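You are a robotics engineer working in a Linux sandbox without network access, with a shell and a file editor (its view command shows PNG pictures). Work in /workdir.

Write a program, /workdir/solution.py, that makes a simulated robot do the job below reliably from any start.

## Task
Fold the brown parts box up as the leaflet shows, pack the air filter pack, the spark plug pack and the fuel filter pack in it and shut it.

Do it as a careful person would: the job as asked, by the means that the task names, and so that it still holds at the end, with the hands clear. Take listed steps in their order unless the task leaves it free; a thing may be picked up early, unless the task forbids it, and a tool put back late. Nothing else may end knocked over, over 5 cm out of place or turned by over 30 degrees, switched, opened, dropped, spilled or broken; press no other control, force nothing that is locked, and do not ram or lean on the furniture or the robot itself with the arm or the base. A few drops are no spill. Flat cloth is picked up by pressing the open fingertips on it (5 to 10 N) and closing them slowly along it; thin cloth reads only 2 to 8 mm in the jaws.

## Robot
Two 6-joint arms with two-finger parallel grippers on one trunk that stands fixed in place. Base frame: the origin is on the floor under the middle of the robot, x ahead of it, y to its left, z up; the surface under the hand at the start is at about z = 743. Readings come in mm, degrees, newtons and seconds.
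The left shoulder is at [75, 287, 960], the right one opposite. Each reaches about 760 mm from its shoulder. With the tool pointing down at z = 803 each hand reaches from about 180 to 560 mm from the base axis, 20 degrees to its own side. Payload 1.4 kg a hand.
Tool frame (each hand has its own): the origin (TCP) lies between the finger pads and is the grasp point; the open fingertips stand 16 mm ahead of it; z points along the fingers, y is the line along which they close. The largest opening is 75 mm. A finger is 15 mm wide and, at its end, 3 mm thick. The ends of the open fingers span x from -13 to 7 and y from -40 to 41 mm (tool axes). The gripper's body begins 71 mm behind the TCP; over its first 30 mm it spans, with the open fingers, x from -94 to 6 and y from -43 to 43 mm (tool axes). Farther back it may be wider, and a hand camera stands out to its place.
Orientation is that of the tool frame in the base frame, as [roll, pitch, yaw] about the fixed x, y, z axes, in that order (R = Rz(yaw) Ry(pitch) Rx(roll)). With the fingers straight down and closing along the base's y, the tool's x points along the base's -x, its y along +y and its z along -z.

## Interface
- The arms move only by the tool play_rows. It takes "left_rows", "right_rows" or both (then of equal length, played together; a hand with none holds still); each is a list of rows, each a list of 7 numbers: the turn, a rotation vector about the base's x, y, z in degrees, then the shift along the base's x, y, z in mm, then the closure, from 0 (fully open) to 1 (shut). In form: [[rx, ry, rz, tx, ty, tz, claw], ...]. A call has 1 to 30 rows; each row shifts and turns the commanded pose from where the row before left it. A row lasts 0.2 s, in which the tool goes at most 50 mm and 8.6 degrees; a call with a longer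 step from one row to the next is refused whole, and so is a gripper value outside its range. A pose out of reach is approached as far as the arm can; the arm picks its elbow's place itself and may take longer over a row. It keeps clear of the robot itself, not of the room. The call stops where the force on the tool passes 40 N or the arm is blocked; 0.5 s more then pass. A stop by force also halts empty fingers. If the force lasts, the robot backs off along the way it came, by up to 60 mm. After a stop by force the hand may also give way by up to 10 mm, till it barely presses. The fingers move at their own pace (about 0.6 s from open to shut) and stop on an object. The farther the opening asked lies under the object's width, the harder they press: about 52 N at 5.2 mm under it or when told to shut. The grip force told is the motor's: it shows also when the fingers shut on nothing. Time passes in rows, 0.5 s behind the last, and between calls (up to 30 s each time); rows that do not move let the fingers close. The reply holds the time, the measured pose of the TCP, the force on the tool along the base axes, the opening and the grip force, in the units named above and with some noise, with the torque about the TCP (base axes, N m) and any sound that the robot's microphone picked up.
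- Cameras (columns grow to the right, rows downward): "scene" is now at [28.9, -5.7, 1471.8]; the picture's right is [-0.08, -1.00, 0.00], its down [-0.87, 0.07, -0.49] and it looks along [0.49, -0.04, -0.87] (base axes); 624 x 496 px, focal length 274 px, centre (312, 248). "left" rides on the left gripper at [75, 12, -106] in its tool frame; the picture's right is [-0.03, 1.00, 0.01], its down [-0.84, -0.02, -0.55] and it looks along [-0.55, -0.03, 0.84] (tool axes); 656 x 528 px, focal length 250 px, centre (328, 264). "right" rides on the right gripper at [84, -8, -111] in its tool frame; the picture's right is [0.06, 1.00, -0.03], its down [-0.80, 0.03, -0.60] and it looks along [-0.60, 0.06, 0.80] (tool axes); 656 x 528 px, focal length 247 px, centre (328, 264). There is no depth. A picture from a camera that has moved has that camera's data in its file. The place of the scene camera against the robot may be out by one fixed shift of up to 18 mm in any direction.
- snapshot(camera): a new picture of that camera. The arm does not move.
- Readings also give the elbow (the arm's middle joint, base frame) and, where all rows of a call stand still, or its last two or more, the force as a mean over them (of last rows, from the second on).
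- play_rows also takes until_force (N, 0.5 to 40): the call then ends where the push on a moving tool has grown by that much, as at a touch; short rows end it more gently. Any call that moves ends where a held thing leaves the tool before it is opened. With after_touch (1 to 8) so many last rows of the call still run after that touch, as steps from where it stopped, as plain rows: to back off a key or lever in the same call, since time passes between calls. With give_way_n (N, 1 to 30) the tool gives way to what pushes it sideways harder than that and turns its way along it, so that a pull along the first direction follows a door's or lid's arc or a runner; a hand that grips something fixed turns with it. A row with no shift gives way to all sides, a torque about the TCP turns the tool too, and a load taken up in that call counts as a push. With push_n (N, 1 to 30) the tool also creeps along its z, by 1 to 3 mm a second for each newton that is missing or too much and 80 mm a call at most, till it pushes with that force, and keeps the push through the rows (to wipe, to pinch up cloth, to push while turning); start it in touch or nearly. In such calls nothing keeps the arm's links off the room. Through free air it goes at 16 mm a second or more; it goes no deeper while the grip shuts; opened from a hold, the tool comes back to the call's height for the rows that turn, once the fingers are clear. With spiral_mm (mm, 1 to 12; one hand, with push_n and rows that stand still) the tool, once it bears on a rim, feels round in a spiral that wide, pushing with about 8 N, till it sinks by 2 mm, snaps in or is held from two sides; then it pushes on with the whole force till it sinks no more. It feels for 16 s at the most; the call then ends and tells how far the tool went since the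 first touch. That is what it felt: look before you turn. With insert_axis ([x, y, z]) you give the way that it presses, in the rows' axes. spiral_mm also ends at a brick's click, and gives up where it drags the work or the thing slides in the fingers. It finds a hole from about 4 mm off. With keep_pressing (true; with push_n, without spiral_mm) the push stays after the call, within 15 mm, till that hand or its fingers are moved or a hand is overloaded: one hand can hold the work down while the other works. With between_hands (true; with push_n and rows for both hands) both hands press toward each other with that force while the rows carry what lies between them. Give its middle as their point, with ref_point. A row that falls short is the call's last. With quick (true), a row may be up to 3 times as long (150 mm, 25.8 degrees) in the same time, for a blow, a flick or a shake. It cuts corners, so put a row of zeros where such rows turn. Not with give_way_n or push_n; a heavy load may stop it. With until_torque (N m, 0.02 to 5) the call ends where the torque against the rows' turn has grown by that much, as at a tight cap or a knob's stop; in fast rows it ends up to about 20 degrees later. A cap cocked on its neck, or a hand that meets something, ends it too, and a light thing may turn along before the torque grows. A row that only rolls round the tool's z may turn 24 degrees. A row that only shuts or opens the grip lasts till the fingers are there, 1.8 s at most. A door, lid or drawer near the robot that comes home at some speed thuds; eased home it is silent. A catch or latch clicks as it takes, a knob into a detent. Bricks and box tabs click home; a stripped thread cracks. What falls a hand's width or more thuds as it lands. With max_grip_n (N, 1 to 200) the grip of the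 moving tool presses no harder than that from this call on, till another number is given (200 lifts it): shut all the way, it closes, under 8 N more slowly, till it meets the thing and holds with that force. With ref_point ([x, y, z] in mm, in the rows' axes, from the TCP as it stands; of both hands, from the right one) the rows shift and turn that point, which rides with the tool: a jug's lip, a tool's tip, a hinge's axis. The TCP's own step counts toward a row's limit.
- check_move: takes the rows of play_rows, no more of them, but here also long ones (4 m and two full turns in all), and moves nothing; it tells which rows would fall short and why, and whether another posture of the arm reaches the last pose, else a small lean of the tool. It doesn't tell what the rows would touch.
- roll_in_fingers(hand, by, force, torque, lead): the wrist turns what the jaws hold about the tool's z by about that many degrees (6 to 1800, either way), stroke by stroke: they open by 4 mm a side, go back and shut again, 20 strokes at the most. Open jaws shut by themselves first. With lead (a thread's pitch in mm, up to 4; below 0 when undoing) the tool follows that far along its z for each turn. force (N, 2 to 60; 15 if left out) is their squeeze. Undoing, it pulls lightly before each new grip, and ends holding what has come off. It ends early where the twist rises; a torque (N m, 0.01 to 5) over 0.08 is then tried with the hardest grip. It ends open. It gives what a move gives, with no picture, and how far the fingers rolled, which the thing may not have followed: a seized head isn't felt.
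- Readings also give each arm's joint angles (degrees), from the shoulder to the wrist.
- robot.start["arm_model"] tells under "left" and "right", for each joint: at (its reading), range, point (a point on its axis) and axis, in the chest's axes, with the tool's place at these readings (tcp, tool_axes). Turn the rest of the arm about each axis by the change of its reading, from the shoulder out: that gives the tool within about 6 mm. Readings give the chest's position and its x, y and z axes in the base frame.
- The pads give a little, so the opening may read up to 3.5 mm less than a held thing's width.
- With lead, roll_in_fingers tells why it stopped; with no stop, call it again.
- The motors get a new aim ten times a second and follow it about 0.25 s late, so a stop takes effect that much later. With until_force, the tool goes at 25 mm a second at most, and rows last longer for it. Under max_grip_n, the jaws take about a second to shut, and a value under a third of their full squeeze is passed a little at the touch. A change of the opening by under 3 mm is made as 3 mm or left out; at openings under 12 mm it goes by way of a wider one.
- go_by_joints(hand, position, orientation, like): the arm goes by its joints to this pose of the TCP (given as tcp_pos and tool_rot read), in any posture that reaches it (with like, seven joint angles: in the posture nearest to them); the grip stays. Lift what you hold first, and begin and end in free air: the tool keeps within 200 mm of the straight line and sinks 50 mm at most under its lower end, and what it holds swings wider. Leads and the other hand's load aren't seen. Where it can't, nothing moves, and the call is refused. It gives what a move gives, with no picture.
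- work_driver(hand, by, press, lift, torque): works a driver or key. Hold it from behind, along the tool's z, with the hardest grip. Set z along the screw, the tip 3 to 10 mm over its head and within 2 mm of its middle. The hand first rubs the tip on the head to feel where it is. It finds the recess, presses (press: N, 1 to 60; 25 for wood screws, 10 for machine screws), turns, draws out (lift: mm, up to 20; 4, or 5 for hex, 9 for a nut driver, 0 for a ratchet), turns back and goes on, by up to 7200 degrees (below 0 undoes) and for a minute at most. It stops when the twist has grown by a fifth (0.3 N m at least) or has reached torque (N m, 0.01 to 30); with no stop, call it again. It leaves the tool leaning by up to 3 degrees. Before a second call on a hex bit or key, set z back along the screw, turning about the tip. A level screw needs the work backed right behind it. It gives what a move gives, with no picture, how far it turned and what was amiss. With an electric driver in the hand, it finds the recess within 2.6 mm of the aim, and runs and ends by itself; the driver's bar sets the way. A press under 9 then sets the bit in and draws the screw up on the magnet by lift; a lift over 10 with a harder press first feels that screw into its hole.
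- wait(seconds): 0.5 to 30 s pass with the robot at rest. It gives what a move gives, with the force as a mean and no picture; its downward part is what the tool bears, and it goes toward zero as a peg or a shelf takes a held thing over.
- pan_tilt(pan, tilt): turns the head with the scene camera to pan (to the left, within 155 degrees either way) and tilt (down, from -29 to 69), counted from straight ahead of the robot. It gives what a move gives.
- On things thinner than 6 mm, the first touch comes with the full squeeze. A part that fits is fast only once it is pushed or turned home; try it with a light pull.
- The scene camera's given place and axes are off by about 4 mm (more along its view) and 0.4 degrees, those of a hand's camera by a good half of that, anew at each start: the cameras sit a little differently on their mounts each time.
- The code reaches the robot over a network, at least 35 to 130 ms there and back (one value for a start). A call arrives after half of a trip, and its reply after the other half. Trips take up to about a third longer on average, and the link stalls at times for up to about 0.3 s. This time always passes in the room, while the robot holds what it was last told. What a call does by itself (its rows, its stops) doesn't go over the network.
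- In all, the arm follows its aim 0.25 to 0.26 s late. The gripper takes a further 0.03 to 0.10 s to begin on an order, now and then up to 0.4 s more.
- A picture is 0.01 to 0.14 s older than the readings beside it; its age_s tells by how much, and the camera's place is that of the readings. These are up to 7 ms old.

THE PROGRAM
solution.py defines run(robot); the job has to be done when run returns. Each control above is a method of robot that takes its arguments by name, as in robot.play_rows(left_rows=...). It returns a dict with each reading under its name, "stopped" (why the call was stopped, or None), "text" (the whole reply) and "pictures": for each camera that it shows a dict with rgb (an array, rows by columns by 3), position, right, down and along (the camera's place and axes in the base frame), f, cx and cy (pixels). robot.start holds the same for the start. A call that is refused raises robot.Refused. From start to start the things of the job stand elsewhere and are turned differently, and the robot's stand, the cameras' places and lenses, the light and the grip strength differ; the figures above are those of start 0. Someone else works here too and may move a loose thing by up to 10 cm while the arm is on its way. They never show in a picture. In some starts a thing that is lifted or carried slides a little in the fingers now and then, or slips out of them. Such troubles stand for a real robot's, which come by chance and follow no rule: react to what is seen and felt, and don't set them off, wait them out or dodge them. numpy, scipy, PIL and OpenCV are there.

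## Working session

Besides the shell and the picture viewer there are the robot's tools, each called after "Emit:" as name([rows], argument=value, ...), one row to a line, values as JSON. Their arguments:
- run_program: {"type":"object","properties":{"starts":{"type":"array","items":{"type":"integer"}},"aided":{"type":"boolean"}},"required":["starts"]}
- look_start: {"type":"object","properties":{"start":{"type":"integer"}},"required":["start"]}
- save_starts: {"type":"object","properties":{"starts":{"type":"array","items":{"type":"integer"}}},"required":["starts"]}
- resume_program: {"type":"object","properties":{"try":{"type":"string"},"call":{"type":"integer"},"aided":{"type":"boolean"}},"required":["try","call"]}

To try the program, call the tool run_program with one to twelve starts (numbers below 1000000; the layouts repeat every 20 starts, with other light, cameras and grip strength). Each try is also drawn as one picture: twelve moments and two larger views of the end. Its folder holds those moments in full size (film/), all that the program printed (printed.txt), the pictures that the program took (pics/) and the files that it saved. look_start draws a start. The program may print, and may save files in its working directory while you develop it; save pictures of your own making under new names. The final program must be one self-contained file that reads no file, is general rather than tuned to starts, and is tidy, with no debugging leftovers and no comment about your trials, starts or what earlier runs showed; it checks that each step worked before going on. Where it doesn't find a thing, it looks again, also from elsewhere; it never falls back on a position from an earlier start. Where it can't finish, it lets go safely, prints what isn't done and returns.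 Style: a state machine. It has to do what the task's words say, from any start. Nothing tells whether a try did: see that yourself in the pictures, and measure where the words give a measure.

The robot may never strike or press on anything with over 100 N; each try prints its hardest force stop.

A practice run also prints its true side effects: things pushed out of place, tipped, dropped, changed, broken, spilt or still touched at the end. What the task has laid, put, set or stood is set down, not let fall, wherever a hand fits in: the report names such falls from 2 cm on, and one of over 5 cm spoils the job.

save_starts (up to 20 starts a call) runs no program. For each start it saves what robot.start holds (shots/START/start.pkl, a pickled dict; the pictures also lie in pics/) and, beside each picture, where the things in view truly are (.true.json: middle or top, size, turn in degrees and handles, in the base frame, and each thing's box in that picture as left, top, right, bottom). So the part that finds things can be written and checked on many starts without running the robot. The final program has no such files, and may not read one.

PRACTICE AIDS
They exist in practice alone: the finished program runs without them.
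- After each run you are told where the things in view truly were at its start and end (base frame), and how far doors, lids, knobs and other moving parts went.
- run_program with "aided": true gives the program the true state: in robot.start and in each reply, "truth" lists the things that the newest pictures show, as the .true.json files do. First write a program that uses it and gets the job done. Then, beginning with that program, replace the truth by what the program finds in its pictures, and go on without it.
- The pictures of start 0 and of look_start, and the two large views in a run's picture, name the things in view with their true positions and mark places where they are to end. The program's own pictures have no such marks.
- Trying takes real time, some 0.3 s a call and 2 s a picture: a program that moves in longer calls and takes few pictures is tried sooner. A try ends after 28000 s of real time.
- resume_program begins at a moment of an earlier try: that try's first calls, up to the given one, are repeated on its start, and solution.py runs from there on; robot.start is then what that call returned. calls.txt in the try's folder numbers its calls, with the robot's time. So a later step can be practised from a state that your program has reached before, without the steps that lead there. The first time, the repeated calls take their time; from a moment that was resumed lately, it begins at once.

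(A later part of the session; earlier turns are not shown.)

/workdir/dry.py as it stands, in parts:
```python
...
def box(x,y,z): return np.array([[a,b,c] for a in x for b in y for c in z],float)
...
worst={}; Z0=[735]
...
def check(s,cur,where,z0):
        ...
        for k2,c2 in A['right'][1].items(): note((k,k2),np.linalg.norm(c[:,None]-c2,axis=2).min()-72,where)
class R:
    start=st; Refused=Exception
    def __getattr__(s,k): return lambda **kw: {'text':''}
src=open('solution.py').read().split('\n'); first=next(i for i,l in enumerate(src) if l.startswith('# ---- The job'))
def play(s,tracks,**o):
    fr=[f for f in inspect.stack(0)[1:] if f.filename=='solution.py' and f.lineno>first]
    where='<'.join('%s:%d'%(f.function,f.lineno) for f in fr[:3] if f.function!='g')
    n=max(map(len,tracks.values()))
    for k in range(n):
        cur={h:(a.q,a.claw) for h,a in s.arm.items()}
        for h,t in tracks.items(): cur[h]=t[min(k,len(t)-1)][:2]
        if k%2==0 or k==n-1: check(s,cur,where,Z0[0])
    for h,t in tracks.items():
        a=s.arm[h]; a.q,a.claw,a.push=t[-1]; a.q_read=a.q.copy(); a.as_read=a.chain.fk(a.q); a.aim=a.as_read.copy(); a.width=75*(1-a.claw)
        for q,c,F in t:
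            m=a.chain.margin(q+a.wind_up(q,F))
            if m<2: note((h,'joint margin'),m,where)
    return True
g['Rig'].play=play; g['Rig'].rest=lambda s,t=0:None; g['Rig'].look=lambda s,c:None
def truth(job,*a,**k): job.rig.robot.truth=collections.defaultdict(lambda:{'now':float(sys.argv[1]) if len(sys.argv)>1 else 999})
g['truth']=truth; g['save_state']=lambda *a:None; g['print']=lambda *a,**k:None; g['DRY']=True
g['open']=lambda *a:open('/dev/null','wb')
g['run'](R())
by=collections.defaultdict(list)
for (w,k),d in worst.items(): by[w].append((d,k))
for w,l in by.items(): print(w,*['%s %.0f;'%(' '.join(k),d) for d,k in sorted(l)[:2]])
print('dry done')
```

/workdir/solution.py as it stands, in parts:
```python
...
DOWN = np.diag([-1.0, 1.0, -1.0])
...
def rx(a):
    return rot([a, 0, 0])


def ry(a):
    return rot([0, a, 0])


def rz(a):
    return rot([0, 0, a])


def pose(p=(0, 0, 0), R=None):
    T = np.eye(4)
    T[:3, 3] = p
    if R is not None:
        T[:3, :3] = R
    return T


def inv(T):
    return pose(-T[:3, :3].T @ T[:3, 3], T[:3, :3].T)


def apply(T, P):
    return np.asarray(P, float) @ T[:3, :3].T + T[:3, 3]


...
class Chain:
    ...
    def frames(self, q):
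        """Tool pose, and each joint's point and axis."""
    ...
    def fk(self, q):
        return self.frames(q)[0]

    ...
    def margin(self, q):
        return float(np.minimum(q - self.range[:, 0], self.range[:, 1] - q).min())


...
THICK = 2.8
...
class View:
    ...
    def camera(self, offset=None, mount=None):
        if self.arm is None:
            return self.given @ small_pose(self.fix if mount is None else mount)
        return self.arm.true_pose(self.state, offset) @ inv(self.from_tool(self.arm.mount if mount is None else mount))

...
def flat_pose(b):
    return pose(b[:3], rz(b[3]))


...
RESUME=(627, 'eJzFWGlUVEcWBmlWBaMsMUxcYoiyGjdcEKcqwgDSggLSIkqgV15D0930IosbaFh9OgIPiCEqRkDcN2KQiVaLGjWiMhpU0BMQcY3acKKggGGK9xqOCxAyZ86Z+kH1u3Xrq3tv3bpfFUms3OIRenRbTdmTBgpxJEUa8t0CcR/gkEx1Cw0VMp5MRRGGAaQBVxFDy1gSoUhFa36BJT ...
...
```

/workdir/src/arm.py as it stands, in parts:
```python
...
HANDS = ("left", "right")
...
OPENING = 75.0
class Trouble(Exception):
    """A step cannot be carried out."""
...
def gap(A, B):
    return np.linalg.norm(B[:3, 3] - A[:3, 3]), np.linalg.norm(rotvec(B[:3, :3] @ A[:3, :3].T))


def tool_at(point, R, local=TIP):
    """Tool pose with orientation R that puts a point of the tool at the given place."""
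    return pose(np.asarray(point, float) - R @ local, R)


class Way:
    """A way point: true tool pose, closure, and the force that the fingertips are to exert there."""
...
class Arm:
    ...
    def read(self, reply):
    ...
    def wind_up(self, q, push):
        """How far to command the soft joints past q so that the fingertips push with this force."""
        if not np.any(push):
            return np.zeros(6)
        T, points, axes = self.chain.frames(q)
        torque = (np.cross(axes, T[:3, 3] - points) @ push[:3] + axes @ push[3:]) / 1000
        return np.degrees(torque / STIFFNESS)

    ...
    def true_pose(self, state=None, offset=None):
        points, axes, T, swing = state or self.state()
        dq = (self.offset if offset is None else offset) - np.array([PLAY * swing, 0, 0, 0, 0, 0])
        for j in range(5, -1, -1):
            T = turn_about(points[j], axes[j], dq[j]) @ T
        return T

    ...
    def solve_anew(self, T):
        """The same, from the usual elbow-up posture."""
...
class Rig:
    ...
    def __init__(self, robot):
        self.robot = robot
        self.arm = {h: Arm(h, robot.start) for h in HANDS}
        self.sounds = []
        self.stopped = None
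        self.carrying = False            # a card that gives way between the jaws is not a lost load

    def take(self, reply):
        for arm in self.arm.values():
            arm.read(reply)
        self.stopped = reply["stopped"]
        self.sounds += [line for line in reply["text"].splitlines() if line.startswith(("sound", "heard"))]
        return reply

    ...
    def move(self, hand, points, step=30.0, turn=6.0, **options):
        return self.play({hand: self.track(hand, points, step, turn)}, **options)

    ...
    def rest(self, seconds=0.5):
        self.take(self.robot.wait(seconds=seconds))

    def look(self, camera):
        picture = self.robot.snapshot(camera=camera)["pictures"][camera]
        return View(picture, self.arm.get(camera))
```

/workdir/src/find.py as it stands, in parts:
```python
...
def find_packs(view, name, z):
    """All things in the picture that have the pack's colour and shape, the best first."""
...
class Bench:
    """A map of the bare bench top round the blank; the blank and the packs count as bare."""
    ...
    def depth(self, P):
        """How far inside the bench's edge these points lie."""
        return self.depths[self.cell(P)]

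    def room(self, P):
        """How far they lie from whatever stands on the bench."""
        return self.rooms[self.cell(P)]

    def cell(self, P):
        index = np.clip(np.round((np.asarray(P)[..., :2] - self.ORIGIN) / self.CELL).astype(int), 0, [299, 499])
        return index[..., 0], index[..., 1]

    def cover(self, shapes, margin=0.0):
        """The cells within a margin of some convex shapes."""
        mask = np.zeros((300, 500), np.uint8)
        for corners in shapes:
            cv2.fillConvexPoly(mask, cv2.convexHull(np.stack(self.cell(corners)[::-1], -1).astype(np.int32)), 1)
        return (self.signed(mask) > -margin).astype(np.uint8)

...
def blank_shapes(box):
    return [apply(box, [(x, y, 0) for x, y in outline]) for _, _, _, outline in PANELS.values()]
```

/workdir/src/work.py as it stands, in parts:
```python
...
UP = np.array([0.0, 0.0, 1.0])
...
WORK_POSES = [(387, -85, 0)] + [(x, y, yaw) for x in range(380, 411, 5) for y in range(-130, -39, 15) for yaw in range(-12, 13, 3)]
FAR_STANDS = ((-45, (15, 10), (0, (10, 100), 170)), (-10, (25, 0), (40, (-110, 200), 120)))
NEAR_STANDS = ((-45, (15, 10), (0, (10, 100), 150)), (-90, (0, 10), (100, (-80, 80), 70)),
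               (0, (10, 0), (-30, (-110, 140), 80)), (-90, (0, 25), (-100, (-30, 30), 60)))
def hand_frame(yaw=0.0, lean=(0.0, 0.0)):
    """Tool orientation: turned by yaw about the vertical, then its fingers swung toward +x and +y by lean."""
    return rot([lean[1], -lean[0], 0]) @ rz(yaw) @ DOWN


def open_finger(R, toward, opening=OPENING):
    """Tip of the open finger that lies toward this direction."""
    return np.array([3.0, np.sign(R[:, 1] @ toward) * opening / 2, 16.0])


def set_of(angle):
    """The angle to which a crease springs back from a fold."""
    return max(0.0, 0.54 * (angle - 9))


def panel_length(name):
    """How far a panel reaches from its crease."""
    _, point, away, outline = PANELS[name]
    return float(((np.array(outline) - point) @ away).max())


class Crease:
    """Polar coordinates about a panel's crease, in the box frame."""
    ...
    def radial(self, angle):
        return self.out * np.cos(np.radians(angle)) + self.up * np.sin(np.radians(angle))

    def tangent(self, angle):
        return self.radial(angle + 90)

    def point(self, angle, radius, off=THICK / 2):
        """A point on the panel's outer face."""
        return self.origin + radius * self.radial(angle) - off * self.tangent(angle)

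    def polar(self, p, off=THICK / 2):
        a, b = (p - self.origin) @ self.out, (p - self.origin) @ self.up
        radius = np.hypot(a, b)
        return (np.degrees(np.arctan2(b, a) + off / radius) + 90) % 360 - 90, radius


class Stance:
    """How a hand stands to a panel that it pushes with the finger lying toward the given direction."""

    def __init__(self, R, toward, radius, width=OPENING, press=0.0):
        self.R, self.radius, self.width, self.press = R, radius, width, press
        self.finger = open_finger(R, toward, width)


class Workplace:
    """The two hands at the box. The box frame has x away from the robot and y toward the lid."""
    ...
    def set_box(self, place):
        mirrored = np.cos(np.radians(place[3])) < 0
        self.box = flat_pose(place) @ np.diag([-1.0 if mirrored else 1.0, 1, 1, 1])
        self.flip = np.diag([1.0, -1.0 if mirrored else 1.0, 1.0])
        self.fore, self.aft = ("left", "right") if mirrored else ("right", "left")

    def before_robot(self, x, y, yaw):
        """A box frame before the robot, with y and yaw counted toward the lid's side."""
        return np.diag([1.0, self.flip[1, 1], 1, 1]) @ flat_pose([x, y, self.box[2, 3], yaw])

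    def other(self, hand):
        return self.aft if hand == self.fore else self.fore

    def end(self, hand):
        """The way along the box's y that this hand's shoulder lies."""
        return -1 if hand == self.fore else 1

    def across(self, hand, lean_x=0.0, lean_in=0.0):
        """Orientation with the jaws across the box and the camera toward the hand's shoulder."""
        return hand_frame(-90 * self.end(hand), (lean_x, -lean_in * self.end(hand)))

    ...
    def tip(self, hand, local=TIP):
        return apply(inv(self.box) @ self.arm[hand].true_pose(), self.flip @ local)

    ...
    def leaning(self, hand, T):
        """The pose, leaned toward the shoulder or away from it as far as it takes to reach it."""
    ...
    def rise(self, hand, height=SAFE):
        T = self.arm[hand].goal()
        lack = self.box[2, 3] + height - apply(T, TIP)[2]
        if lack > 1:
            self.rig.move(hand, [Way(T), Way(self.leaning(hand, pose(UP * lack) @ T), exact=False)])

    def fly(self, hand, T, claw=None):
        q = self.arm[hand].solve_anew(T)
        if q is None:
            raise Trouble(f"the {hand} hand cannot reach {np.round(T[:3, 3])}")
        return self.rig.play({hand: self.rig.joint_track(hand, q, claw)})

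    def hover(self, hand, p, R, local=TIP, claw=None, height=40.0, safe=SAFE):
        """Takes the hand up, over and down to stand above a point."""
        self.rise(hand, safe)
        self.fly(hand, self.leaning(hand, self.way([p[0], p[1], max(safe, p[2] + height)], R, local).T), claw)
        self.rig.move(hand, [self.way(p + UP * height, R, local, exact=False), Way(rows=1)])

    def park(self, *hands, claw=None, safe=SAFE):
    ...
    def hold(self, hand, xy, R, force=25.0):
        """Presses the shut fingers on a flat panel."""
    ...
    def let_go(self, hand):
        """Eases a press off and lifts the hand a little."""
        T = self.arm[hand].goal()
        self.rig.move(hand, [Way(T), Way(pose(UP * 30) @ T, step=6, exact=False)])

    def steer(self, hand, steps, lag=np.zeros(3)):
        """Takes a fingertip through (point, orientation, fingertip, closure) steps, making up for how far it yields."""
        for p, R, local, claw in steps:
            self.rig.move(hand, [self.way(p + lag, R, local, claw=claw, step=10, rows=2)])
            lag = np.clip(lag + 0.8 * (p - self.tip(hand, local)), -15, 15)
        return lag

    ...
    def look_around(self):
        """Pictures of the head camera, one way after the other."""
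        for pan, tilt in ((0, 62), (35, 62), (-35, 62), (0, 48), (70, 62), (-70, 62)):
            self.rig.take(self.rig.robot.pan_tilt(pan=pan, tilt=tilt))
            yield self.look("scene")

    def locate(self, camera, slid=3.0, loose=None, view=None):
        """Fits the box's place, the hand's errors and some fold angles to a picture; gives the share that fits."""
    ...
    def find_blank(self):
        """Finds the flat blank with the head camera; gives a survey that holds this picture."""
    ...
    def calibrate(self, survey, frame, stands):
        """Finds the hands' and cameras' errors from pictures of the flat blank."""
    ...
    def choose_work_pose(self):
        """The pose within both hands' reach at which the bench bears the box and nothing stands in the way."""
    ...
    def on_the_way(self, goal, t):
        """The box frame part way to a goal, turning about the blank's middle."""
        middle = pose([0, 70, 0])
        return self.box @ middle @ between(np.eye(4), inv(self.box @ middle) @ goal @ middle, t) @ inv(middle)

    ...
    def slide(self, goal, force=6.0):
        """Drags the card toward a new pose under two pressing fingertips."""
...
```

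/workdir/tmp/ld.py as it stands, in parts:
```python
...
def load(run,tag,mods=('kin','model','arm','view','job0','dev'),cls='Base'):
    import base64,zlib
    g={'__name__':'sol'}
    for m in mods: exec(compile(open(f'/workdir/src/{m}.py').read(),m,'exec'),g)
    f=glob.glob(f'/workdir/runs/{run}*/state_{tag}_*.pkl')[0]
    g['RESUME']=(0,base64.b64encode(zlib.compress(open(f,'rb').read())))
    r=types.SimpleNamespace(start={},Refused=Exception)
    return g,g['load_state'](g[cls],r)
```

```bash
cd /workdir && cat > src/fold.py <<'EOF'


# ---- Folding ----

FRONT_WALL = np.array([0, -78.0, 28.0])


def sign_of(name):
    return {"+": 1, "-": -1}.get(name[-1], 0)


def lid_lifting(a):
    return Stance(hand_frame(0, (0, -38)), (0, -1, 0), np.interp(a, (10, 50, 90), (197, 190, 172)), 0.0)


def lid_closing(a):
    return Stance(hand_frame(0, (0, -36)), (0, -1, 0), min(116, 53 / np.sin(np.radians(max(a, 1)))), np.interp(a, (5, 25), (0, OPENING)))


class Folder(Workplace):
    """The folding moves."""

    def pry(self, name, hand, along, tilts=(21, 33), press=24.0, squeeze=12.0):
        """Gives a flat panel its first set: one finger pins its parent while the other lifts its edge."""
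        crease, arm = Crease(name, self.angles, along), self.arm[hand]
        yaw = -90 * self.end(hand) if sign_of(name) else 0
        spot = crease.origin + crease.out * (panel_length(name) + 6 - OPENING) + UP * THICK / 2

        def R(a):
            return hand_frame(yaw, crease.out[:2] * a)

        def pin(a, width, down, lift, **more):
            way = self.way(spot, R(a), open_finger(R(0), -crease.out, width), -UP * down, **more)
            way.also = (self.flip @ open_finger(R(0), crease.out, width), self.box[:3, :3] @ crease.tangent(a) * lift)
            return way

        self.hover(hand, spot, R(-2.5), open_finger(R(0), -crease.out), claw=0.0)
        self.locate(hand)
        self.rig.move(hand, [self.way(spot + UP * 9, R(-2.5), open_finger(R(0), -crease.out)), pin(-2.5, OPENING, 0, 0, rows=3)])
        for tilt in tilts:
            self.rig.move(hand, [pin(-2.5, OPENING, press - 6, -10, rows=3)])
            self.rig.move(hand, [pin(-2.5, OPENING - 8, press, -8, claw=20 / OPENING), pin(-2.5, OPENING - 8, press, -8, rows=6)], max_grip_n=squeeze)
            width = arm.width
            self.rig.move(hand, [pin(a, width - a ** 2 / 200, press, min(a, 5.0)) for a in np.arange(0, tilt + 1, 3.0)])
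            reached = crease.polar(self.tip(hand, open_finger(R(0), crease.out, arm.width)))[0]
            note("pry", width, arm.width, round(reached))
            self.rig.move(hand, [pin(a, width - a ** 2 / 200, press, 2.0) for a in np.arange(tilt - 6, 5, -6)]
                          + [pin(5, OPENING, press, 0, claw=0.0), pin(5, OPENING, press, 0, rows=2)])
        self.rig.move(hand, [pin(5, OPENING, 0, 0)], max_grip_n=200)
        self.angles[name] = set_of(reached + 8)
        self.rise(hand)

    def on_arc(self, crease, stance, angle, force=0.0, **more):
        s = stance(angle)
        push = crease.tangent(angle - 5) * force - crease.radial(angle - 5) * s.press
        return self.way(crease.point(angle, s.radius) + UP * s.lift, s.R, s.finger, push, 1 - s.width / OPENING, **more)

    def crank(self, hand, crease, stance, stop, force=1.5, most=16.0, stride=16.0):
        """Pushes a panel round its crease, with as much force as it asks for; gives the angle reached and the force."""
        angle = crease.polar(self.tip(hand, stance(0).finger))[0]
        for _ in range(36):
            aim = min(angle + stride, stop + 4)
            self.rig.move(hand, [self.on_arc(crease, stance, aim, force, rows=2)])
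            angle = crease.polar(self.tip(hand, stance(aim).finger))[0]
            note("%.0f/%.0f" % (angle, force), end="")
            if angle > stop - 2 or force >= most:
                break
            force = float(np.clip(force + np.clip(0.15 * (aim - angle - 3), -1.5, 2.0), 0.0, most))
        note()
        return angle, force

    def overfold(self, name, hand, along, stop, most):
        """Folds a pried panel over its parent and lets it spring back."""
        crease, length, s = Crease(name, self.angles, along), panel_length(name), sign_of(name)

        def stance(a):
            radius, press = length - 11 * np.sin(np.radians(np.clip(a + 10, 0, 90))), np.interp(a, (25, 60), (3, 0))
            if s == 0:
                return Stance(hand_frame(0, (0, -np.interp(a, (60, 150), (36, 20)))), -crease.out, radius, 0.0, press)
            R = self.across(hand, -s * np.interp(a, (40, 100), (10, 7)), np.interp(a, (40, 120), (18, 28)))
            return Stance(R, crease.out, radius, OPENING, press)

        first, edge = stance(0), crease.point(0, length * np.cos(np.radians(self.angles[name])))
        self.hover(hand, edge + crease.out * 14, first.R, first.finger, 1 - first.width / OPENING)
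        self.locate(hand, loose={name: 8})
        self.rig.move(hand, [self.way(edge + crease.out * 14 + UP * 6, first.R, first.finger, exact=False),
                             self.way(edge + crease.out * 8, first.R, first.finger, rows=2, exact=False),
                             self.way(edge, first.R, first.finger, -crease.out * 3, rows=3, exact=False)])
        angle, force = self.crank(hand, crease, stance, stop, 2.0, most)
        note.truth(self, hand)
        self.rig.move(hand, [self.on_arc(crease, stance, a, min(force, 6) * max(0, a - 80) / 100) for a in np.arange(angle - 8, 60, -10)])
        self.angles[name] = set_of(min(angle + 10, 176))
        self.rise(hand)

    def fold_side(self, name):
        s = sign_of(name)
        hand, holder = (self.fore, self.aft)[::s]
        self.park(hand)
        self.hold(holder, (-45 * s, 40 * s), self.across(holder, 15 if s > 0 else -8, 35), 27.0)
        self.overfold(name, hand, -55 * s, 158.0, 16.0)
        self.angles.update({"fear" + name[-1]: -35.0, "bear" + name[-1]: -35.0})
        R = self.across(hand, 10 * s, 26)
        self.hover(hand, np.array([68 * s, -55 * s, 38]), R, claw=1.0)
        self.rig.move(hand, [self.way((x * s, -55 * s, z), R, step=10, rows=2) for x, z in ((68, 38), (112, 38), (112, 38), (88, 40), (88, 70))])
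        self.angles[name] -= 12
        self.park(hand)
        self.let_go(holder)

    def fold_ear(self, name, hand, stop=154.0):
        """Leads an ear round by its lower edge, far enough that it stays square to its side, and stands that side up."""
        s, e, side = sign_of(name), self.end(hand), "side" + name[-1]
        crease = Crease(name, {side: 90}, s * (96.5 + 11))

        def stance(a):
            R = self.across(hand, -s * np.interp(a, (50, 120), (9, 0)), 26)
            return Stance(R, (s, 0, 0), np.interp(a, (20, 90, 160), (48, 35, 40)), lift=np.interp(a, (10, 80, 150), (0, 8, 3)))

        first = stance(0)
        self.hover(hand, crease.point(-70, first.radius), first.R, first.finger, claw=0.0, height=65)
        self.locate(hand, loose={side: 8, name: 8})
        self.rig.move(hand, [self.on_arc(crease, stance, a, step=20, exact=False) for a in (-70, -55, -40)])
        angle, _ = self.crank(hand, crease, stance, stop, 1.0, 6.0)
        note.truth(self, hand)
        self.angles[name] = set_of(angle + 10)
        R = self.across(hand, 3 * s, 26)
        nudge = ((122, 100, 25), (122, 62, 30), (95, 62, 30), (104, 62, 30), (106, 62, 70))
        self.rig.move(hand, [self.on_arc(crease, stance, a) for a in (135, 115, 95, 70, 45, 15) if a < angle]
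                      + [self.way((s * x, e * y, z), R, first.finger, step=15) for x, y, z in nudge])
        self.angles[side] = 88.0
        self.rise(hand)

    def roll_front(self):
        """Raises the front wall and rolls the inner wall down over the ears; the other hand holds the floor."""
        hand, wall, roll = self.fore, Crease("front", {}), Crease("rim", {"front": 90})
        roll.origin = roll.origin + (0, 3.5, 2.5)

        def lifting(a):
            return Stance(hand_frame(0, (0, np.interp(a, (30, 90), (36, 26)))), (0, 1, 0), np.interp(a, (5, 60), (104, 99)),
                          np.interp(a, (30, 70), (0, 54)), np.interp(a, (25, 50), (2.0, 0)))

        def rolling(a):
            lean = np.interp(a, (0, 80, 160), (26, 16, 0))
            width = min(54.0, (roll.point(a, 43)[1] + 83.5) / np.cos(np.radians(lean))) if a > 80 else 54.0
            return Stance(hand_frame(0, (0, lean)), (0, 1, 0), 43.0, width)

        first = lifting(0)
        self.hover(hand, wall.point(0, 125), first.R, first.finger, claw=1.0)
        self.locate(hand, loose={"inner": 8})
        self.rig.move(hand, [self.way(wall.point(0, 125) + UP * 3, first.R, first.finger),
                             self.way(wall.point(0, 106) + UP * 1, first.R, first.finger, (0, 2, 0), rows=3)])
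        _, force = self.crank(hand, wall, lifting, 88, 1.0, 8.0, 9.0)
        note.truth(self, hand)
        _, force = self.crank(hand, roll, rolling, 100, force, 10.0)
        self.rig.move(hand, [self.way(roll.point(a, 43), rolling(a).R, rolling(a).finger, -UP * force, 1 - rolling(a).width / OPENING, rows=3)
                             for a in (115, 130, 145)], max_grip_n=25)
        self.rig.move(hand, [self.way((0, -70, 9), hand_frame(), push=-UP * 3, rows=3)])
        for grip in (25, 35, 200):
            self.rig.move(hand, [self.way((0, -77, 10), hand_frame(), claw=1.0, rows=2), Way(rows=5)], max_grip_n=grip)
            note("pinch", self.arm[hand].width, self.tip(hand))
        note.truth(self, hand)

    def latch_front(self):
        """Rocks the pinched front wall until both its tabs have clicked into their slots; gives the number of clicks."""
        hand, p = self.fore, np.array([0, -77.0, 14.0])
        for lean, down, grip in ((0, 20, 200), (-6, 20, 200), (-12, 20, 200), (-12, 20, 25), (-17, 22, 25), (-22, 22, 25)):
            if self.rig.clicks >= 2:
                break
            way = self.way(p, hand_frame(0, (0, lean)), claw=1.0, push=-UP * down, rows=3)
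            self.rig.move(hand, [way, way], max_grip_n=grip)
            note("latch", lean, self.arm[hand].width, self.tip(hand), self.rig.clicks)
        self.rig.move(hand, [Way(claw=0.5, rows=3), self.way(p, hand_frame(), rows=3)], max_grip_n=200)
        self.rise(hand)
        return self.rig.clicks

    def press_down(self, hand, p, R, force):
        """Presses the shut fingers on a point; gives the height at which they come to rest."""
        self.rig.move(hand, [self.way(p + UP * 25, R), self.way(p, R, step=6), self.way(p, R, push=-UP * force, rows=3), self.way(p, R, push=-UP * force, rows=2)])
        height = self.tip(hand)[2]
        note("press", self.tip(hand))
        self.let_go(hand)
        return height

    def clamp(self):
        """Holds the tray by its front wall."""
        hand = self.fore
        self.hover(hand, FRONT_WALL, hand_frame(), claw=0.55, height=55)
        self.locate(hand)
        self.rig.move(hand, [self.way(FRONT_WALL, hand_frame(), step=15), Way(claw=1.0, rows=4), Way(rows=3),
                             self.way(FRONT_WALL, hand_frame(0, (0, -3)), push=-UP * 15)], max_grip_n=200)
        note("wall", self.arm[hand].width)

    def unclamp(self):
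        self.rig.move(self.fore, [self.way(FRONT_WALL, hand_frame()), Way(claw=0.55, rows=3), self.way(FRONT_WALL + UP * 55, hand_frame())])

    def tuck_ear(self, name):
        """Folds a back ear of the locked tray as far as it goes."""
        hand, s = self.aft, sign_of(name)
        crease = Crease(name, {"side" + name[-1]: 90}, s * (96.5 + 28))
        begin = max(-70, self.angles[name] - 45)

        def stance(a):
            return Stance(self.across(hand, 0, 26), (s, 0, 0), np.interp(a, (20, 90, 160), (42, 35, 40)))

        first = stance(begin)
        self.hover(hand, crease.point(begin, first.radius), first.R, first.finger, claw=0.0, height=65)
        self.locate(hand, loose={name: 8})
        self.rig.move(hand, [self.on_arc(crease, stance, begin + a, step=20) for a in (0, 15, 30)])
        angle, _ = self.crank(hand, crease, stance, 162, 1.0, 6.0)
        self.angles[name] = set_of(angle + 16)
        self.rig.move(hand, [self.on_arc(crease, stance, a) for a in (150, 135, 115, 95, 70) if a < angle] + [Way()])
        self.rise(hand)

    def fold_lid_panel(self, name):
        s = sign_of(name)
        self.park(self.aft)
        self.hold(self.fore, (-40 * s, 160 if s else 170), self.across(self.fore, 5 + 8 * s, 32))
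        self.overfold(name, self.aft, 255 * abs(s), 176.0 if s else 120.0, 9.0)
        self.let_go(self.fore)

    def raise_back(self):
        """Folds the back wall up by the lid, while the other hand holds the box by its front wall."""
        hand, back, lid = self.aft, Crease("back", {}), Crease("lid", {"back": 90})
        grasp = Crease("flap", {}).point(self.angles["flap"], 24, 0)

        def carried(a, lean=None, **more):
            return self.way(back.point(a, 206.5, 0), hand_frame(0, (0, min(a, 12) if lean is None else lean)), np.array([0, 0, 24.0]), **more)

        self.clamp()
        self.hover(hand, grasp, hand_frame(), claw=0.25)
        self.rig.move(hand, [self.way((*grasp[:2], 8), hand_frame()), carried(0, claw=1.0, rows=4), Way(rows=9)], max_grip_n=15)
        note("flap", self.arm[hand].width)
        self.rig.move(hand, [carried(a) for a in range(4, 53, 4)])
        note.truth(self, self.fore)
        self.rig.move(hand, [carried(a) for a in range(46, 19, -6)] + [carried(18, 0), carried(18, 0, claw=0.6, rows=3)])
        R = lid_lifting(0).R
        self.rig.move(hand, [self.way((0, 255, 155), hand_frame()), self.way((0, 330, 130), R, claw=1.0, exact=False),
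                             self.way((0, 310, 8), R, exact=False), self.on_arc(back, lid_lifting, 2, rows=3)], max_grip_n=200)
        self.crank(hand, back, lid_lifting, 95, 0.5, 5.0, 6.0)
        self.crank(hand, lid, lid_closing, 24, 1.5, 6.0, 7.0)
        note.truth(self, self.fore)
        self.rig.move(hand, [self.on_arc(back, lid_lifting, a) for a in (90, 80, 70, 60)])
        self.unclamp()
        self.angles.update(back=48, lid=16)

    def swing_lid(self):
        """Swings the lid over; the front hand then takes it between its fingers and tucks the flap in."""
        hand, guide = self.aft, self.fore
        back, lid = Crease("back", {}), Crease("lid", {"back": 90})
        slope = hand_frame(0, (0, 45))

        def fork(a, radius, width, lean):
            R = hand_frame(0, (0, lean))
            return lid.point(a, radius), R, open_finger(R, (0, 1, 0), width), 1 - width / OPENING

        self.rig.move(guide, [self.way((0, -100, 75), slope, claw=1.0), self.way((0, -95, 46), slope), self.way((0, -85.5, 45), slope, rows=2)])
        self.rig.move(hand, [self.on_arc(back, lid_lifting, a, 0.5) for a in range(65, 100, 5)]
                      + [self.on_arc(lid, lid_closing, a, 1.5) for a in range(18, 63, 4)])
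        note.truth(self, guide)
        p, R, finger, claw = fork(44, 140, OPENING, 12)
        self.rig.move(guide, [self.way((0, -125, 55), slope), self.way((0, -130, 175), R), self.way(p + UP * 15, R, finger, claw=claw, rows=3)])
        lag = self.steer(guide, [fork(a, 140, OPENING, 8) for a in (56, 64, 67, 67)])
        self.rig.move(hand, [self.way((0, 85, 38), lid_closing(0).R, claw=1.0, rows=6)])
        lag = self.steer(guide, [fork(66, 141, 48, 8), fork(66, 130, 46, 12), fork(66, 118, 44, 18)] + [fork(65, r, 44, 20) for r in (109, 103, 103)], lag)
        note("lag", lag)
        note.truth(self, guide)
        lag = self.steer(guide, [fork(a, 103, 44, 20) for a in (70, 74, 77, 78)], lag)
        note("lag", lag)
        note.truth(self, guide)
        self.steer(guide, [fork(79, 109, 60, 16), fork(79, 113, OPENING, 10)], lag * UP)
        note.truth(self, guide)
        self.let_go(hand)
        self.let_go(guide)
        self.angles.update(back=87, lid=84, flap=90)
EOF
cat > src/pack.py <<'EOF'


# ---- Packing ----

PACK_GRIP = 12.0
CARRY = 75.0         # height of a carried pack's underside
SLOTS = {"air filter pack": -2.0, "spark plug pack": -57.0, "fuel filter pack": 56.0}


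def grasp(pack, turn, pitch, roll):
    """Tool pose in the pack's frame; a positive pitch leans the hand toward its camera."""
    return tool_at([0, 0, pack.size[2] - 9], rz(turn) @ DOWN @ ry(-pitch) @ rx(roll), np.array([0, 0, 8.0]))


def raised(T, height):
    return pose(UP * height) @ T


class Packer(Folder):
    """The moves with the packs."""

    def __init__(self, robot):
        super().__init__(robot)
        self.packs = {}
        self.decoys = []                 # places where something only had a pack's colour

    def seek(self, names):
        """Finds packs with the head camera."""
        self.park(*HANDS)
        missing = list(names)
        for view in self.look_around():
            for name in list(missing):
                found = [pack for pack in find_packs(view, name, self.box[2, 3])
                         if sum(n == name and gap(T, pack.T)[0] < 30 for n, T in self.decoys) < 2]
                if found:
                    self.packs[name] = found[0]
                    note("seek", name, found[0].T[:2, 3], found[0].size, round(found[0].misfit, 1), len(found))
                    missing.remove(name)
            if not missing:
                return
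        raise Trouble(f"the {missing[0]} is not to be seen")

    def plan_grasp(self, pack, goals, boxed, hands=HANDS):
        """The easiest hand, grasp and goal with which a pack can be taken to one of the goals."""
        body = np.array([[x, y, -80] for x in (-100, 110) for y in (-50, 50)])

        def cost(choice):
            hand, how = choice
            crowded = np.clip(10 - self.bench.room(apply(pack.T @ grasp(pack, *how), body)), 0, 40).sum()
            return abs(how[1]) + 3 * abs(how[2]) + 0.4 * crowded + (self.arm[hand].side * pack.T[1, 3] < 0) * 15

        def fits(hand, T):
            return all(self.arm[hand].solve_anew(pose(d) @ T) is not None for d in ((-5, 0, 0), (5, 0, CARRY)))

        choices = [(hand, (turn, pitch, roll)) for hand in hands for turn in (0, 180)
                   for pitch in range(-10 if boxed else -40, 31, 10) for roll in (0, -8, 8, -16, 16)]
        for hand, how in sorted(choices, key=cost):
            if gap(pack.T, pose(self.arm[hand].chain.point[0]))[0] < 740 and fits(hand, pack.T @ grasp(pack, *how)):
                for goal in goals:
                    if fits(hand, goal @ grasp(pack, *how[:2], 0)):
                        return hand, how, goal
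        return None

    def sight(self, hand, name, near):
        """The pack as this hand's camera sees it, turned like the given pose; None if it doesn't."""
        for pack in find_packs(self.look(hand), name, self.box[2, 3]):
            if gap(pack.T, near)[0] < 140:
                pack.T = pack.T @ pose(R=rz(180 * (gap(pack.T, near)[1] > 90)))
                note("sight", name, pack.T[:2, 3], np.array(gap(pack.T, near)), pack.size, round(pack.misfit, 1))
                return pack
        return None

    def reach(self, hand, T, height):
        """Comes down on a pose from above, making up for how far the hand trails; gives the height that is lacking."""
        arm, lag = self.arm[hand], np.zeros(3)
        for _ in range(2):
            self.rig.move(hand, [Way(pose(lag) @ raised(T, height), step=15, rows=2, exact=False)])
            lag = np.clip(lag + 0.8 * (raised(T, height) - arm.true_pose())[:3, 3], -6, 6)
        self.rig.move(hand, [Way(pose(lag) @ T, step=7, exact=False)])
        return arm.true_pose()[2, 3] - T[2, 3]

    def pick(self, name, goals, boxed):
        """Takes a pack up; gives the hand, and the pose in which it is to set the pack down."""
        pack, hands = self.packs[name], HANDS
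        for _ in range(4):
            plan = self.plan_grasp(pack, goals, boxed, hands)
            if plan is None:
                raise Trouble(f"the {name} lies out of reach")
            hand, how, goal = plan
            hands, expected, over = (hand,), pack.T, raised(pack.T @ grasp(pack, *how), CARRY)
            self.fly(hand, over, 0.0)
            self.rig.rest()
            pack = self.sight(hand, name, expected)
            if pack is None:
                self.decoys.append((name, expected))
                raise Trouble(f"the {name} is not where it was seen")
            if gap(pack.T, expected)[0] < 12 and gap(pack.T, expected)[1] < 10:
                break
        note("pick", hand, how)
        arm, T = self.arm[hand], pack.T @ grasp(pack, *how)
        self.rig.grip(hand, max(0.0, 1 - (pack.size[1] + 24) / OPENING))
        if self.reach(hand, T, 26) > 7:
            raise Trouble(f"a finger has landed on the {name}")
        self.rig.move(hand, [Way(claw=1.0), Way(rows=9)], max_grip_n=PACK_GRIP)
        note("width", arm.width, pack.size[1])
        if abs(arm.width - pack.size[1] + 1) > 6:
            self.release(hand)
            raise Trouble(f"the {name} is not between the fingers")
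        self.load = hand
        return hand, goal @ grasp(pack, *how[:2], 0)

    def release(self, hand):
        arm = self.arm[hand]
        self.load, self.rig.carrying = None, False
        self.rig.move(hand, [Way(claw=max(0.0, 1 - (arm.width + 9) / OPENING)), Way(rows=4)])
        self.rig.move(hand, [Way(raised(arm.goal(), 25), step=7, exact=False), Way(raised(arm.goal(), CARRY), exact=False)], max_grip_n=200)

    def move_pack(self, name, goals, boxed=False):
        """Carries a pack to the first of the goals that can be reached."""
        hand, T = self.pick(name, goals, boxed)
        arm, width = self.arm[hand], self.arm[hand].width
        self.rig.carrying = True
        self.rig.move(hand, [Way(raised(arm.goal(), CARRY), step=15, exact=False)])
        q = arm.solve_anew(raised(T, CARRY))
        if arm.width > width - 6 and abs(q[0] - arm.q[0]) > 100:
            self.fly(hand, self.leaning(hand, pose([310, 310 * arm.side, T[2, 3] + CARRY], arm.chain.fk((q + arm.q) / 2)[:3, :3])))
        if arm.width > width - 6:
            self.fly(hand, raised(T, CARRY))
        lack = self.reach(hand, T, 58 if boxed else 20) if arm.width > width - 6 else 0.0
        note("lack", round(lack, 1), arm.width)
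        lost = arm.width < width - 6
        self.release(hand)
        if lost:
            raise Trouble(f"the {name} has slipped out of the fingers")

    def free_spots(self, name, busy):
        """Poses on the bare bench where a pack is out of the way and easy to take, the nearest first."""
        pack, side = self.packs[name], np.sign(self.packs[name].T[1, 3])
        taken = busy | self.bench.cover([p.corners() for n, p in self.packs.items() if n != name], 30)
        outline = np.array([[x, y, 0] for x in (-0.5, -0.25, 0, 0.25, 0.5) for y in (-0.5, 0, 0.5)]) * pack.size
        spots = []
        for x in range(290, 501, 15):
            for y in range(300, 561, 15):
                for yaw in (0, -60 * side, 60 * side):
                    T = flat_pose([x, y * side, self.box[2, 3], yaw])
                    P = apply(T, outline)
                    if not taken[self.bench.cell(P)].any():
                        tight = max(0, 25 - self.bench.depth(P).min()) + max(0, 40 - self.bench.room(P).min()) / 2
                        spots.append((10 * tight + np.hypot(x - 390, y - 380) + 0.3 * gap(T, pack.T)[0] + abs(yaw) / 3, T))
        return [T for _, T in sorted(spots, key=lambda spot: spot[0])[:12]]

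    def work_zone(self, *frames):
        """The cells that the card passes on its way through the frames, and those that the hands need round the last."""
        hands = apply(frames[-1], [[x, y, 0] for x in (-190, 190) for y in (-255, 385)])
        return self.bench.cover([shape for B in frames for shape in blank_shapes(B)], 14) | self.bench.cover([hands])

    def is_boxed(self, pack):
        corners = apply(inv(self.box), pack.corners())
        return bool((np.abs(corners - [0, 2, 0]) < (83, 65, 45)).all())

    def box_pack(self, name):
        """Lays a pack lengthwise in its third of the tray, by way of a better place if it lies awkwardly."""
        slot = pose(apply(self.box, [SLOTS[name], 0, 1]), self.box[:3, :3] @ rz(90) @ self.flip)
        goals = [slot, slot @ pose(R=rz(180))]
        if self.plan_grasp(self.packs[name], goals, True) is None:
            self.move_pack(name, self.free_spots(name, self.work_zone(self.box)))
            self.seek([name])
        self.move_pack(name, goals, True)
        return slot
EOF
cat > src/main.py <<'EOF'


# ---- The job, as a state machine ----

class Job(Packer):
    """Each state does one step, checks it and names the next state."""

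    def __init__(self, robot):
        super().__init__(robot)
        self.goal = None
        self.load = None
        self.packed = []

    def survey(self):
        survey = self.find_blank()
        self.calibrate(survey, self.before_robot(*WORK_POSES[0]), FAR_STANDS)
        self.seek(PACKS)
        self.bench = Bench(next(self.look_around()), self.box, self.packs.values())
        self.goal = self.choose_work_pose()
        note("goal", self.goal[:2, 3], np.degrees(self.goal[1, 0]))
        return "clear"

    def clear(self):
        zone = self.work_zone(*[self.on_the_way(self.goal, t) for t in np.linspace(0.1, 1, 10)])
        for name, pack in self.packs.items():
            if (zone & self.bench.cover([pack.corners(-5)])).any():
                self.move_pack(name, self.free_spots(name, zone | self.bench.cover(blank_shapes(self.box), 14)))
                self.seek(PACKS)
                return "clear"
        return "place"

    def place(self):
        survey = self.find_blank()
        shift, turn = gap(self.box @ pose([0, 40, 0]), self.goal @ pose([0, 40, 0]))
        note("off", round(shift), round(turn))
        if shift > 7 or turn > 2.5:
            self.slide(self.goal)
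            return "place"
        self.calibrate(survey, self.box, NEAR_STANDS)
        return "sides"

    def sides(self):
        self.pry("side+", self.fore, -30)
        self.pry("side-", self.fore, -20)
        self.fold_side("side+")
        self.fold_side("side-")
        return "ears"

    def ears(self):
        for hand, ear in ((self.aft, "bear"), (self.fore, "fear")):
            holder = self.other(hand)
            self.park(hand)
            self.hold(holder, (0, 70 * self.end(holder)), self.across(holder, 5, 32), 22.0)
            for tag in "-+":
                self.fold_ear(ear + tag, hand, 162.0 if ear == "bear" else 154.0)
            self.park(hand)
            self.let_go(holder)
        return "front"

    def front(self):
        self.park(self.aft)
        self.pry("inner", self.fore, -15, (24,))
        self.park(self.fore)
        self.hold(self.aft, (0, 40), self.across(self.aft, 5, 32), 24.0)
        self.rig.clicks = 0
        self.roll_front()
        self.latch_front()
        self.angles.update(dict.fromkeys(("front", "rim", "inner", "fear+", "fear-", "side+", "side-"), 90.0))
        self.let_go(self.aft)
        self.park(self.aft)
        rim, R = np.array([0, -76.5, 55.0]), self.across(self.fore)
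        self.hover(self.fore, rim, R, claw=1.0)
        self.locate(self.fore, 7.0)
        self.press_down(self.fore, rim, R, 28.0)
        self.park(self.fore)
        return "pack"

    def pack(self):
        for name in PACKS:
            if name not in self.packed:
                self.seek([name])
                self.box_pack(name)
                self.packed.append(name)
                return "pack"
        return "wings"

    def wings(self):
        self.park(*HANDS)
        for name in ("wing+", "wing-", "flap"):
            self.pry(name, self.aft, 235 * abs(sign_of(name)))
        for name in ("wing+", "wing-", "flap"):
            self.fold_lid_panel(name)
        self.park(self.aft)
        return "back"

    def back(self):
        self.raise_back()
        return "shut"

    def shut(self):
        self.locate(self.fore)
        self.swing_lid()
        top = np.array([0, -62.0, 54.0])
        self.hover(self.fore, top, hand_frame(), claw=1.0, height=60)
        self.press_down(self.fore, top, hand_frame(), 6.0)
        self.park(*HANDS)
        return None


def run(robot):
    job, state = Job(robot), "survey"
    while state:
        state = getattr(job, state)()
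EOF
python3 - <<'EOF'
s=open('/workdir/src/work.py').read()
s=s.replace('''width=OPENING, press=0.0):
        self.R, self.radius, self.width, self.press = R, radius, width, press''','''width=OPENING, press=0.0, lift=0.0):
        self.R, self.radius, self.width, self.press, self.lift = R, radius, width, press, lift''')
open('/workdir/src/work.py','w').write(s)
s=open('/workdir/src/arm.py').read()
s=s.replace("self.sounds = []","self.clicks = 0").replace('''self.sounds += [line for line in reply["text"].splitlines() if line.startswith(("sound", "heard"))]''','''self.clicks += sum(line.count("click") for line in reply["text"].splitlines() if line.startswith("heard"))''')
open('/workdir/src/arm.py','w').write(s)
EOF
cat > src/dev.py <<'EOF'

import pickle, base64, zlib, io, traceback, sys, copy
np.set_printoptions(suppress=True, linewidth=200, precision=1)
SHORT = {'left side': 'side-', 'right side': 'side+', 'left front ear': 'fear-', 'right front ear': 'fear+', 'left back ear': 'bear-', 'right back ear': 'bear+', 'front wall': 'front', 'wall top': 'rim', 'inner wall': 'inner', 'back wall': 'back', 'lid': 'lid', 'lid flap': 'flap', 'left lid wing': 'wing-', 'right lid wing': 'wing+'}
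class Proxy:
    def __init__(s, robot, n=0):
        s._r = robot; s.n = n; s.start = robot.start; s.Refused = robot.Refused; s.truth = {}; s.t = 0
        s._note(robot.start)
    def _note(s, r):
        for t in r.get('truth', []) or []:
            s.truth[t['name'].replace('brown parts box ', '')] = t
        s.t = r.get('t', s.t)
        known = ('t:', 'chest', 'head', 'taken') + tuple(h + k for h in ('left_', 'right_') for k in ('tcp_pos', 'tool_rot', 'contact_force', 'wrist_torque', 'grip_', 'joint a', 'elbow', 'mean force')) + ('left joints allow', 'right joints allow')
        for line in r.get('text', '').splitlines():
            if not line.startswith(known): print('   #', s.n, line[:200])
    def __getattr__(s, k):
        f = getattr(s._r, k)
        def g(**kw):
            r = f(**kw); s.n += 1; s._note(r); return r
        return g
class _P(pickle.Pickler):
    def persistent_id(s, o):
        if isinstance(o, Proxy): return 'robot'
        if isinstance(o, type) and o.__name__ in globals() and globals()[o.__name__] is o and o.__module__ == Proxy.__module__: return 'c:' + o.__name__
class _U(pickle.Unpickler):
    def persistent_load(s, i): return s.robot if i == 'robot' else globals()[i[2:]]
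def save_state(job, tag):
    f = io.BytesIO(); _P(f).dump(job.__dict__)
    open('state_%s_%d.pkl' % (tag, job.rig.robot.n), 'wb').write(zlib.compress(f.getvalue()))
    open('views.pkl', 'wb').write(pickle.dumps(VIEWS))
def load_state(robot):
    u = _U(io.BytesIO(zlib.decompress(base64.b64decode(RESUME[1])))); u.robot = Proxy(robot, RESUME[0])
    job = Job(u.robot) if 'arm_model' in robot.start else Job.__new__(Job); job.__dict__.update(u.load())
    return job
LAST = {}; VIEWS = []; STOP = None
def true_angles(job):
    swap = {'+': '-', '-': '+'} if job.flip[1, 1] < 0 else {}
    return {SHORT[k][:-1] + swap.get(SHORT[k][-1], SHORT[k][-1]): t['now'] for k, t in job.rig.robot.truth.items() if k in SHORT}
def note(*a, end='\n'):
    print(' ' if end else '', *a, end=end)
def _truth(job, *cams, tag=''):
    r = job.rig.robot
    if not r.truth: return
    for c in cams or ('scene',): job.look(c); VIEWS[-1]['tag'] = tag
    b = r.truth.get('brown parts box', {})
    print('T', tag, 'n%d' % r.n, *['%.0f' % v for v in (*b['centre'], b['yaw'], b['tilt'])] if b else '', 'd', (job.box[:3, 3] - b['centre']).round() if b else '',
          ' '.join('%s=%.0f' % (k, v) for k, v in true_angles(job).items() if abs(v - LAST.get(k, 0)) > 1.9 and LAST.update({k: v}) is None))
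    for k in PACKS:
        t = r.truth.get(k)
        if t and np.abs(np.array(t['centre']) - LAST.get(k, 0)).max() > 2: LAST[k] = t['centre']; print('T  ', k[:5], t['centre'], t['yaw'], t['tilt'], t['size'])
note.truth = _truth
_look = Workplace.look
def _logged_look(job, camera):
    v = _look(job, camera); r = job.rig.robot
    VIEWS.append(dict(n=r.n, cam=camera, C=v.camera(), f=v.f, centre=v.centre, gripper=cv2.imencode('.png', v.gripper)[1], box=job.box.copy(), angles=dict(job.angles), true=true_angles(job), tag='',
                      truth=copy.deepcopy({k: r.truth[k] for k in ('brown parts box', *PACKS) if k in r.truth}), hands={h: (a.true_pose(), a.width, a.q_read.copy()) for h, a in job.arm.items()}))
    return v
Workplace.look = _logged_look
def _after(name):
    f = getattr(Job, name)
    def g(job, *a, **k):
        out = f(job, *a, **k)
        hand = next((x for x in a if isinstance(x, str) and x in HANDS), None)
        _truth(job, *([hand] if hand else []), 'scene', tag=name + (':' + a[0] if a and isinstance(a[0], str) else ''))
        return out
    setattr(Job, name, g)
for _n in ('pry', 'fold_side', 'fold_ear', 'latch_front', 'press_down', 'fold_lid_panel', 'raise_back', 'swing_lid', 'tuck_ear'): _after(_n)
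def run(robot):
    job, state = (load_state(robot), RESUME[2]) if RESUME else (Job(Proxy(robot)), 'survey')
    try:
        seen = []
        while state and state != STOP and seen.count(state) < 6:
            print('== ', state, 'call', job.rig.robot.n, 't', job.rig.robot.t); seen.append(state)
            state = getattr(job, state)()
            _truth(job, tag='end'); save_state(job, state)
    except Exception: traceback.print_exc(file=sys.stdout); save_state(job, 'error')
    print(' ' * 3000)
EOF
cat > build.py <<'EOF'
import sys,glob,base64,os,re
# build.py final | [stop=STATE] [from=RUN:TAG[:CALL]] [as=STATE] [extra=mod]
o=dict(a.split('=') if '=' in a else (a,1) for a in sys.argv[1:])
mods=['kin','model','arm','view','find','work','fold','pack','main']
rd=lambda m:open(f'/workdir/src/{m}.py').read()
src=''.join(map(rd,mods))
if 'final' in o:
    src=re.sub(r'(?m)^ *note(\.truth)?\(.*\n','',src)
else:
    res='None'
    if 'from' in o:
        r,tag,*c=o['from'].split(':')
        f=sorted(glob.glob(f'/workdir/runs/{r}*/state_{tag}_{c[0] if c else "*"}.pkl'),key=lambda f:int(f[:-4].split('_')[-1]))[0]; n=int(f[:-4].split('_')[-1])
        res=repr((n,base64.b64encode(open(f,'rb').read()).decode(),o.get('as',tag))); print('resume',os.path.basename(os.path.dirname(f)),n)
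    src+=rd('dev')+(rd(o['extra']) if 'extra' in o else '')+f'\nRESUME={res}\nSTOP={o.get("stop")!r}\n'
open('/workdir/solution.py','w').write(src)
EOF
python3 - <<'EOF'
s=open('/workdir/dry.py').read()
s=s[:s.index("class R:")]+'''class R:
    start=st; Refused=Exception
    def __getattr__(s,k): return lambda **kw: {'text':''}
src=open('solution.py').read().split('\\n'); first=next(i for i,l in enumerate(src) if l.startswith('# ---- The workplace'))
CHECK=[True]
def play(s,tracks,**o):
    if CHECK[0]:
        fr=[f for f in inspect.stack(0)[1:] if f.filename=='solution.py' and f.lineno>first]
        where='<'.join('%s:%d'%(f.function,f.lineno) for f in fr[:4] if f.function!='g')
        n=max(map(len,tracks.values()))
        for k in range(n):
            cur={h:(a.q,a.claw) for h,a in s.arm.items()}
            for h,t in tracks.items(): cur[h]=t[min(k,len(t)-1)][:2]
            if k%2==0 or k==n-1: check(s,cur,where,Z0[0])
    for h,t in tracks.items():
        a=s.arm[h]; a.q,a.claw,a.push=t[-1]; a.q_read=a.q.copy(); a.as_read=a.chain.fk(a.q); a.aim=a.as_read.copy(); a.width=max(75*(1-a.claw),HELD[0])
        for q,c,F in t if CHECK[0] else ():
            m=a.chain.margin(q+a.wind_up(q,F))
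            if m<2: note((h,'joint margin'),m,where)
    return True
HELD=[0]
g['Rig'].play=play; g['Rig'].rest=lambda s,t=0:None
J=g['Job']; J.locate=lambda *a,**k:1.0
def _n(*a,**k): pass
_n.truth=_n; g['note']=_n; g['_truth']=_n
def report():
    by=collections.defaultdict(list)
    for (w,k),d in worst.items(): by[w].append((d,k))
    for w,l in by.items(): print(w,*['%s %.0f;'%(' '.join(k),d) for d,k in sorted(l)[:2]])
    worst.clear()
def folds(x,y,yaw,states=('sides','ears','front','wings','back','shut')):
    import traceback
    j=J(R()); j.set_box([x,y,Z0[0]+1.4,yaw]); j.park('left','right'); bad=[]
    for s in states:
        try: getattr(j,s)()
        except g['Trouble'] as e:
            bad.append('>'.join(f.name+':%d'%f.lineno for f in traceback.extract_tb(e.__traceback__) if f.name not in('g','folds','move','track'))); j=J(R()); j.set_box([x,y,Z0[0]+1.4,yaw]); j.park('left','right')
    return bad
if __name__=='__main__':
    print(folds(*map(float,sys.argv[1:4]))); report()
'''
open('/workdir/dry.py','w').write(s)
EOF
python3 build.py && time python3 dry.py 387 -85 0
```

```text
[]
latch_front:1259<front:1599 left body right wrist -1; left body right cam -0;
latch_front:1261<front:1599 left body right wrist -1; left body right cam -0;
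real	0m4.889s
user	0m4.866s
sys	0m0.088s
```

```bash
cd /workdir && sed -i 's/, (-17, 22, 25), (-22, 22, 25))/, (-17, 22, 25))/' src/fold.py && python3 build.py && python3 dry.py 387 85 180 && cat > tmp/feas.py <<'EOF'
import sys; sys.path.insert(0,'/workdir')
from dry import *
from multiprocessing import Pool
CHECK[0]=False
def f(a): return folds(*a)
X=(375,390,405,420); Y=(-130,-105,-85,-60,-35); W=(-16,-8,0,8,16)
A=[(x,y,w) for x in X for y in Y for w in W]
Rr=dict(zip(A,Pool(2).map(f,A))); codes={}
for x in X:
    print(x,' | '.join(' '.join((''.join(codes.setdefault(b,chr(97+len(codes))) for b in Rr[x,y,w]) or '.').ljust(3) for w in W) for y in Y))
for b,c in codes.items(): print(c,b)
EOF
time OMP_NUM_THREADS=1 python3 tmp/feas.py
```

```text
[]
latch_front:1259<front:1599 right body left body 4; left body right body 5;
latch_front:1261<front:1599 left body right body 6; right body left body 7;
375 abc ac  .   b   ab  | abc .   .   b   ab  | a   .   .   b   ab  | a   .   .   b   ab  | a   .   .   b   dab
390 abc abc .   .   b   | abc ac  .   .   b   | abc .   .   .   b   | ab  .   .   .   db  | ae  .   d   d   db 
405 abc abc c   .   f   | abc abc .   .   f   | abc ac  .   .   df  | abc a   d   d   daf | ab  d   d   d   daf
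420 abcg abc ac  c   a   | abc abc ac  d   da  | abc abc d   d   da  | dabc dab d   d   da  | dabc da  d   d   da 
a ears:1587>fold_ear:1212>crank:1153
b wings:1622>pry:1129
c back:1629>raise_back:1322
d sides:1575>pry:1129
e wings:1624>fold_lid_panel:1307>overfold:1181
f wings:1624>fold_lid_panel:1307>overfold:1179>crank:1153
g shut:1634>swing_lid:1346
real	1m4.956s
user	2m4.386s
sys	0m0.052s
```

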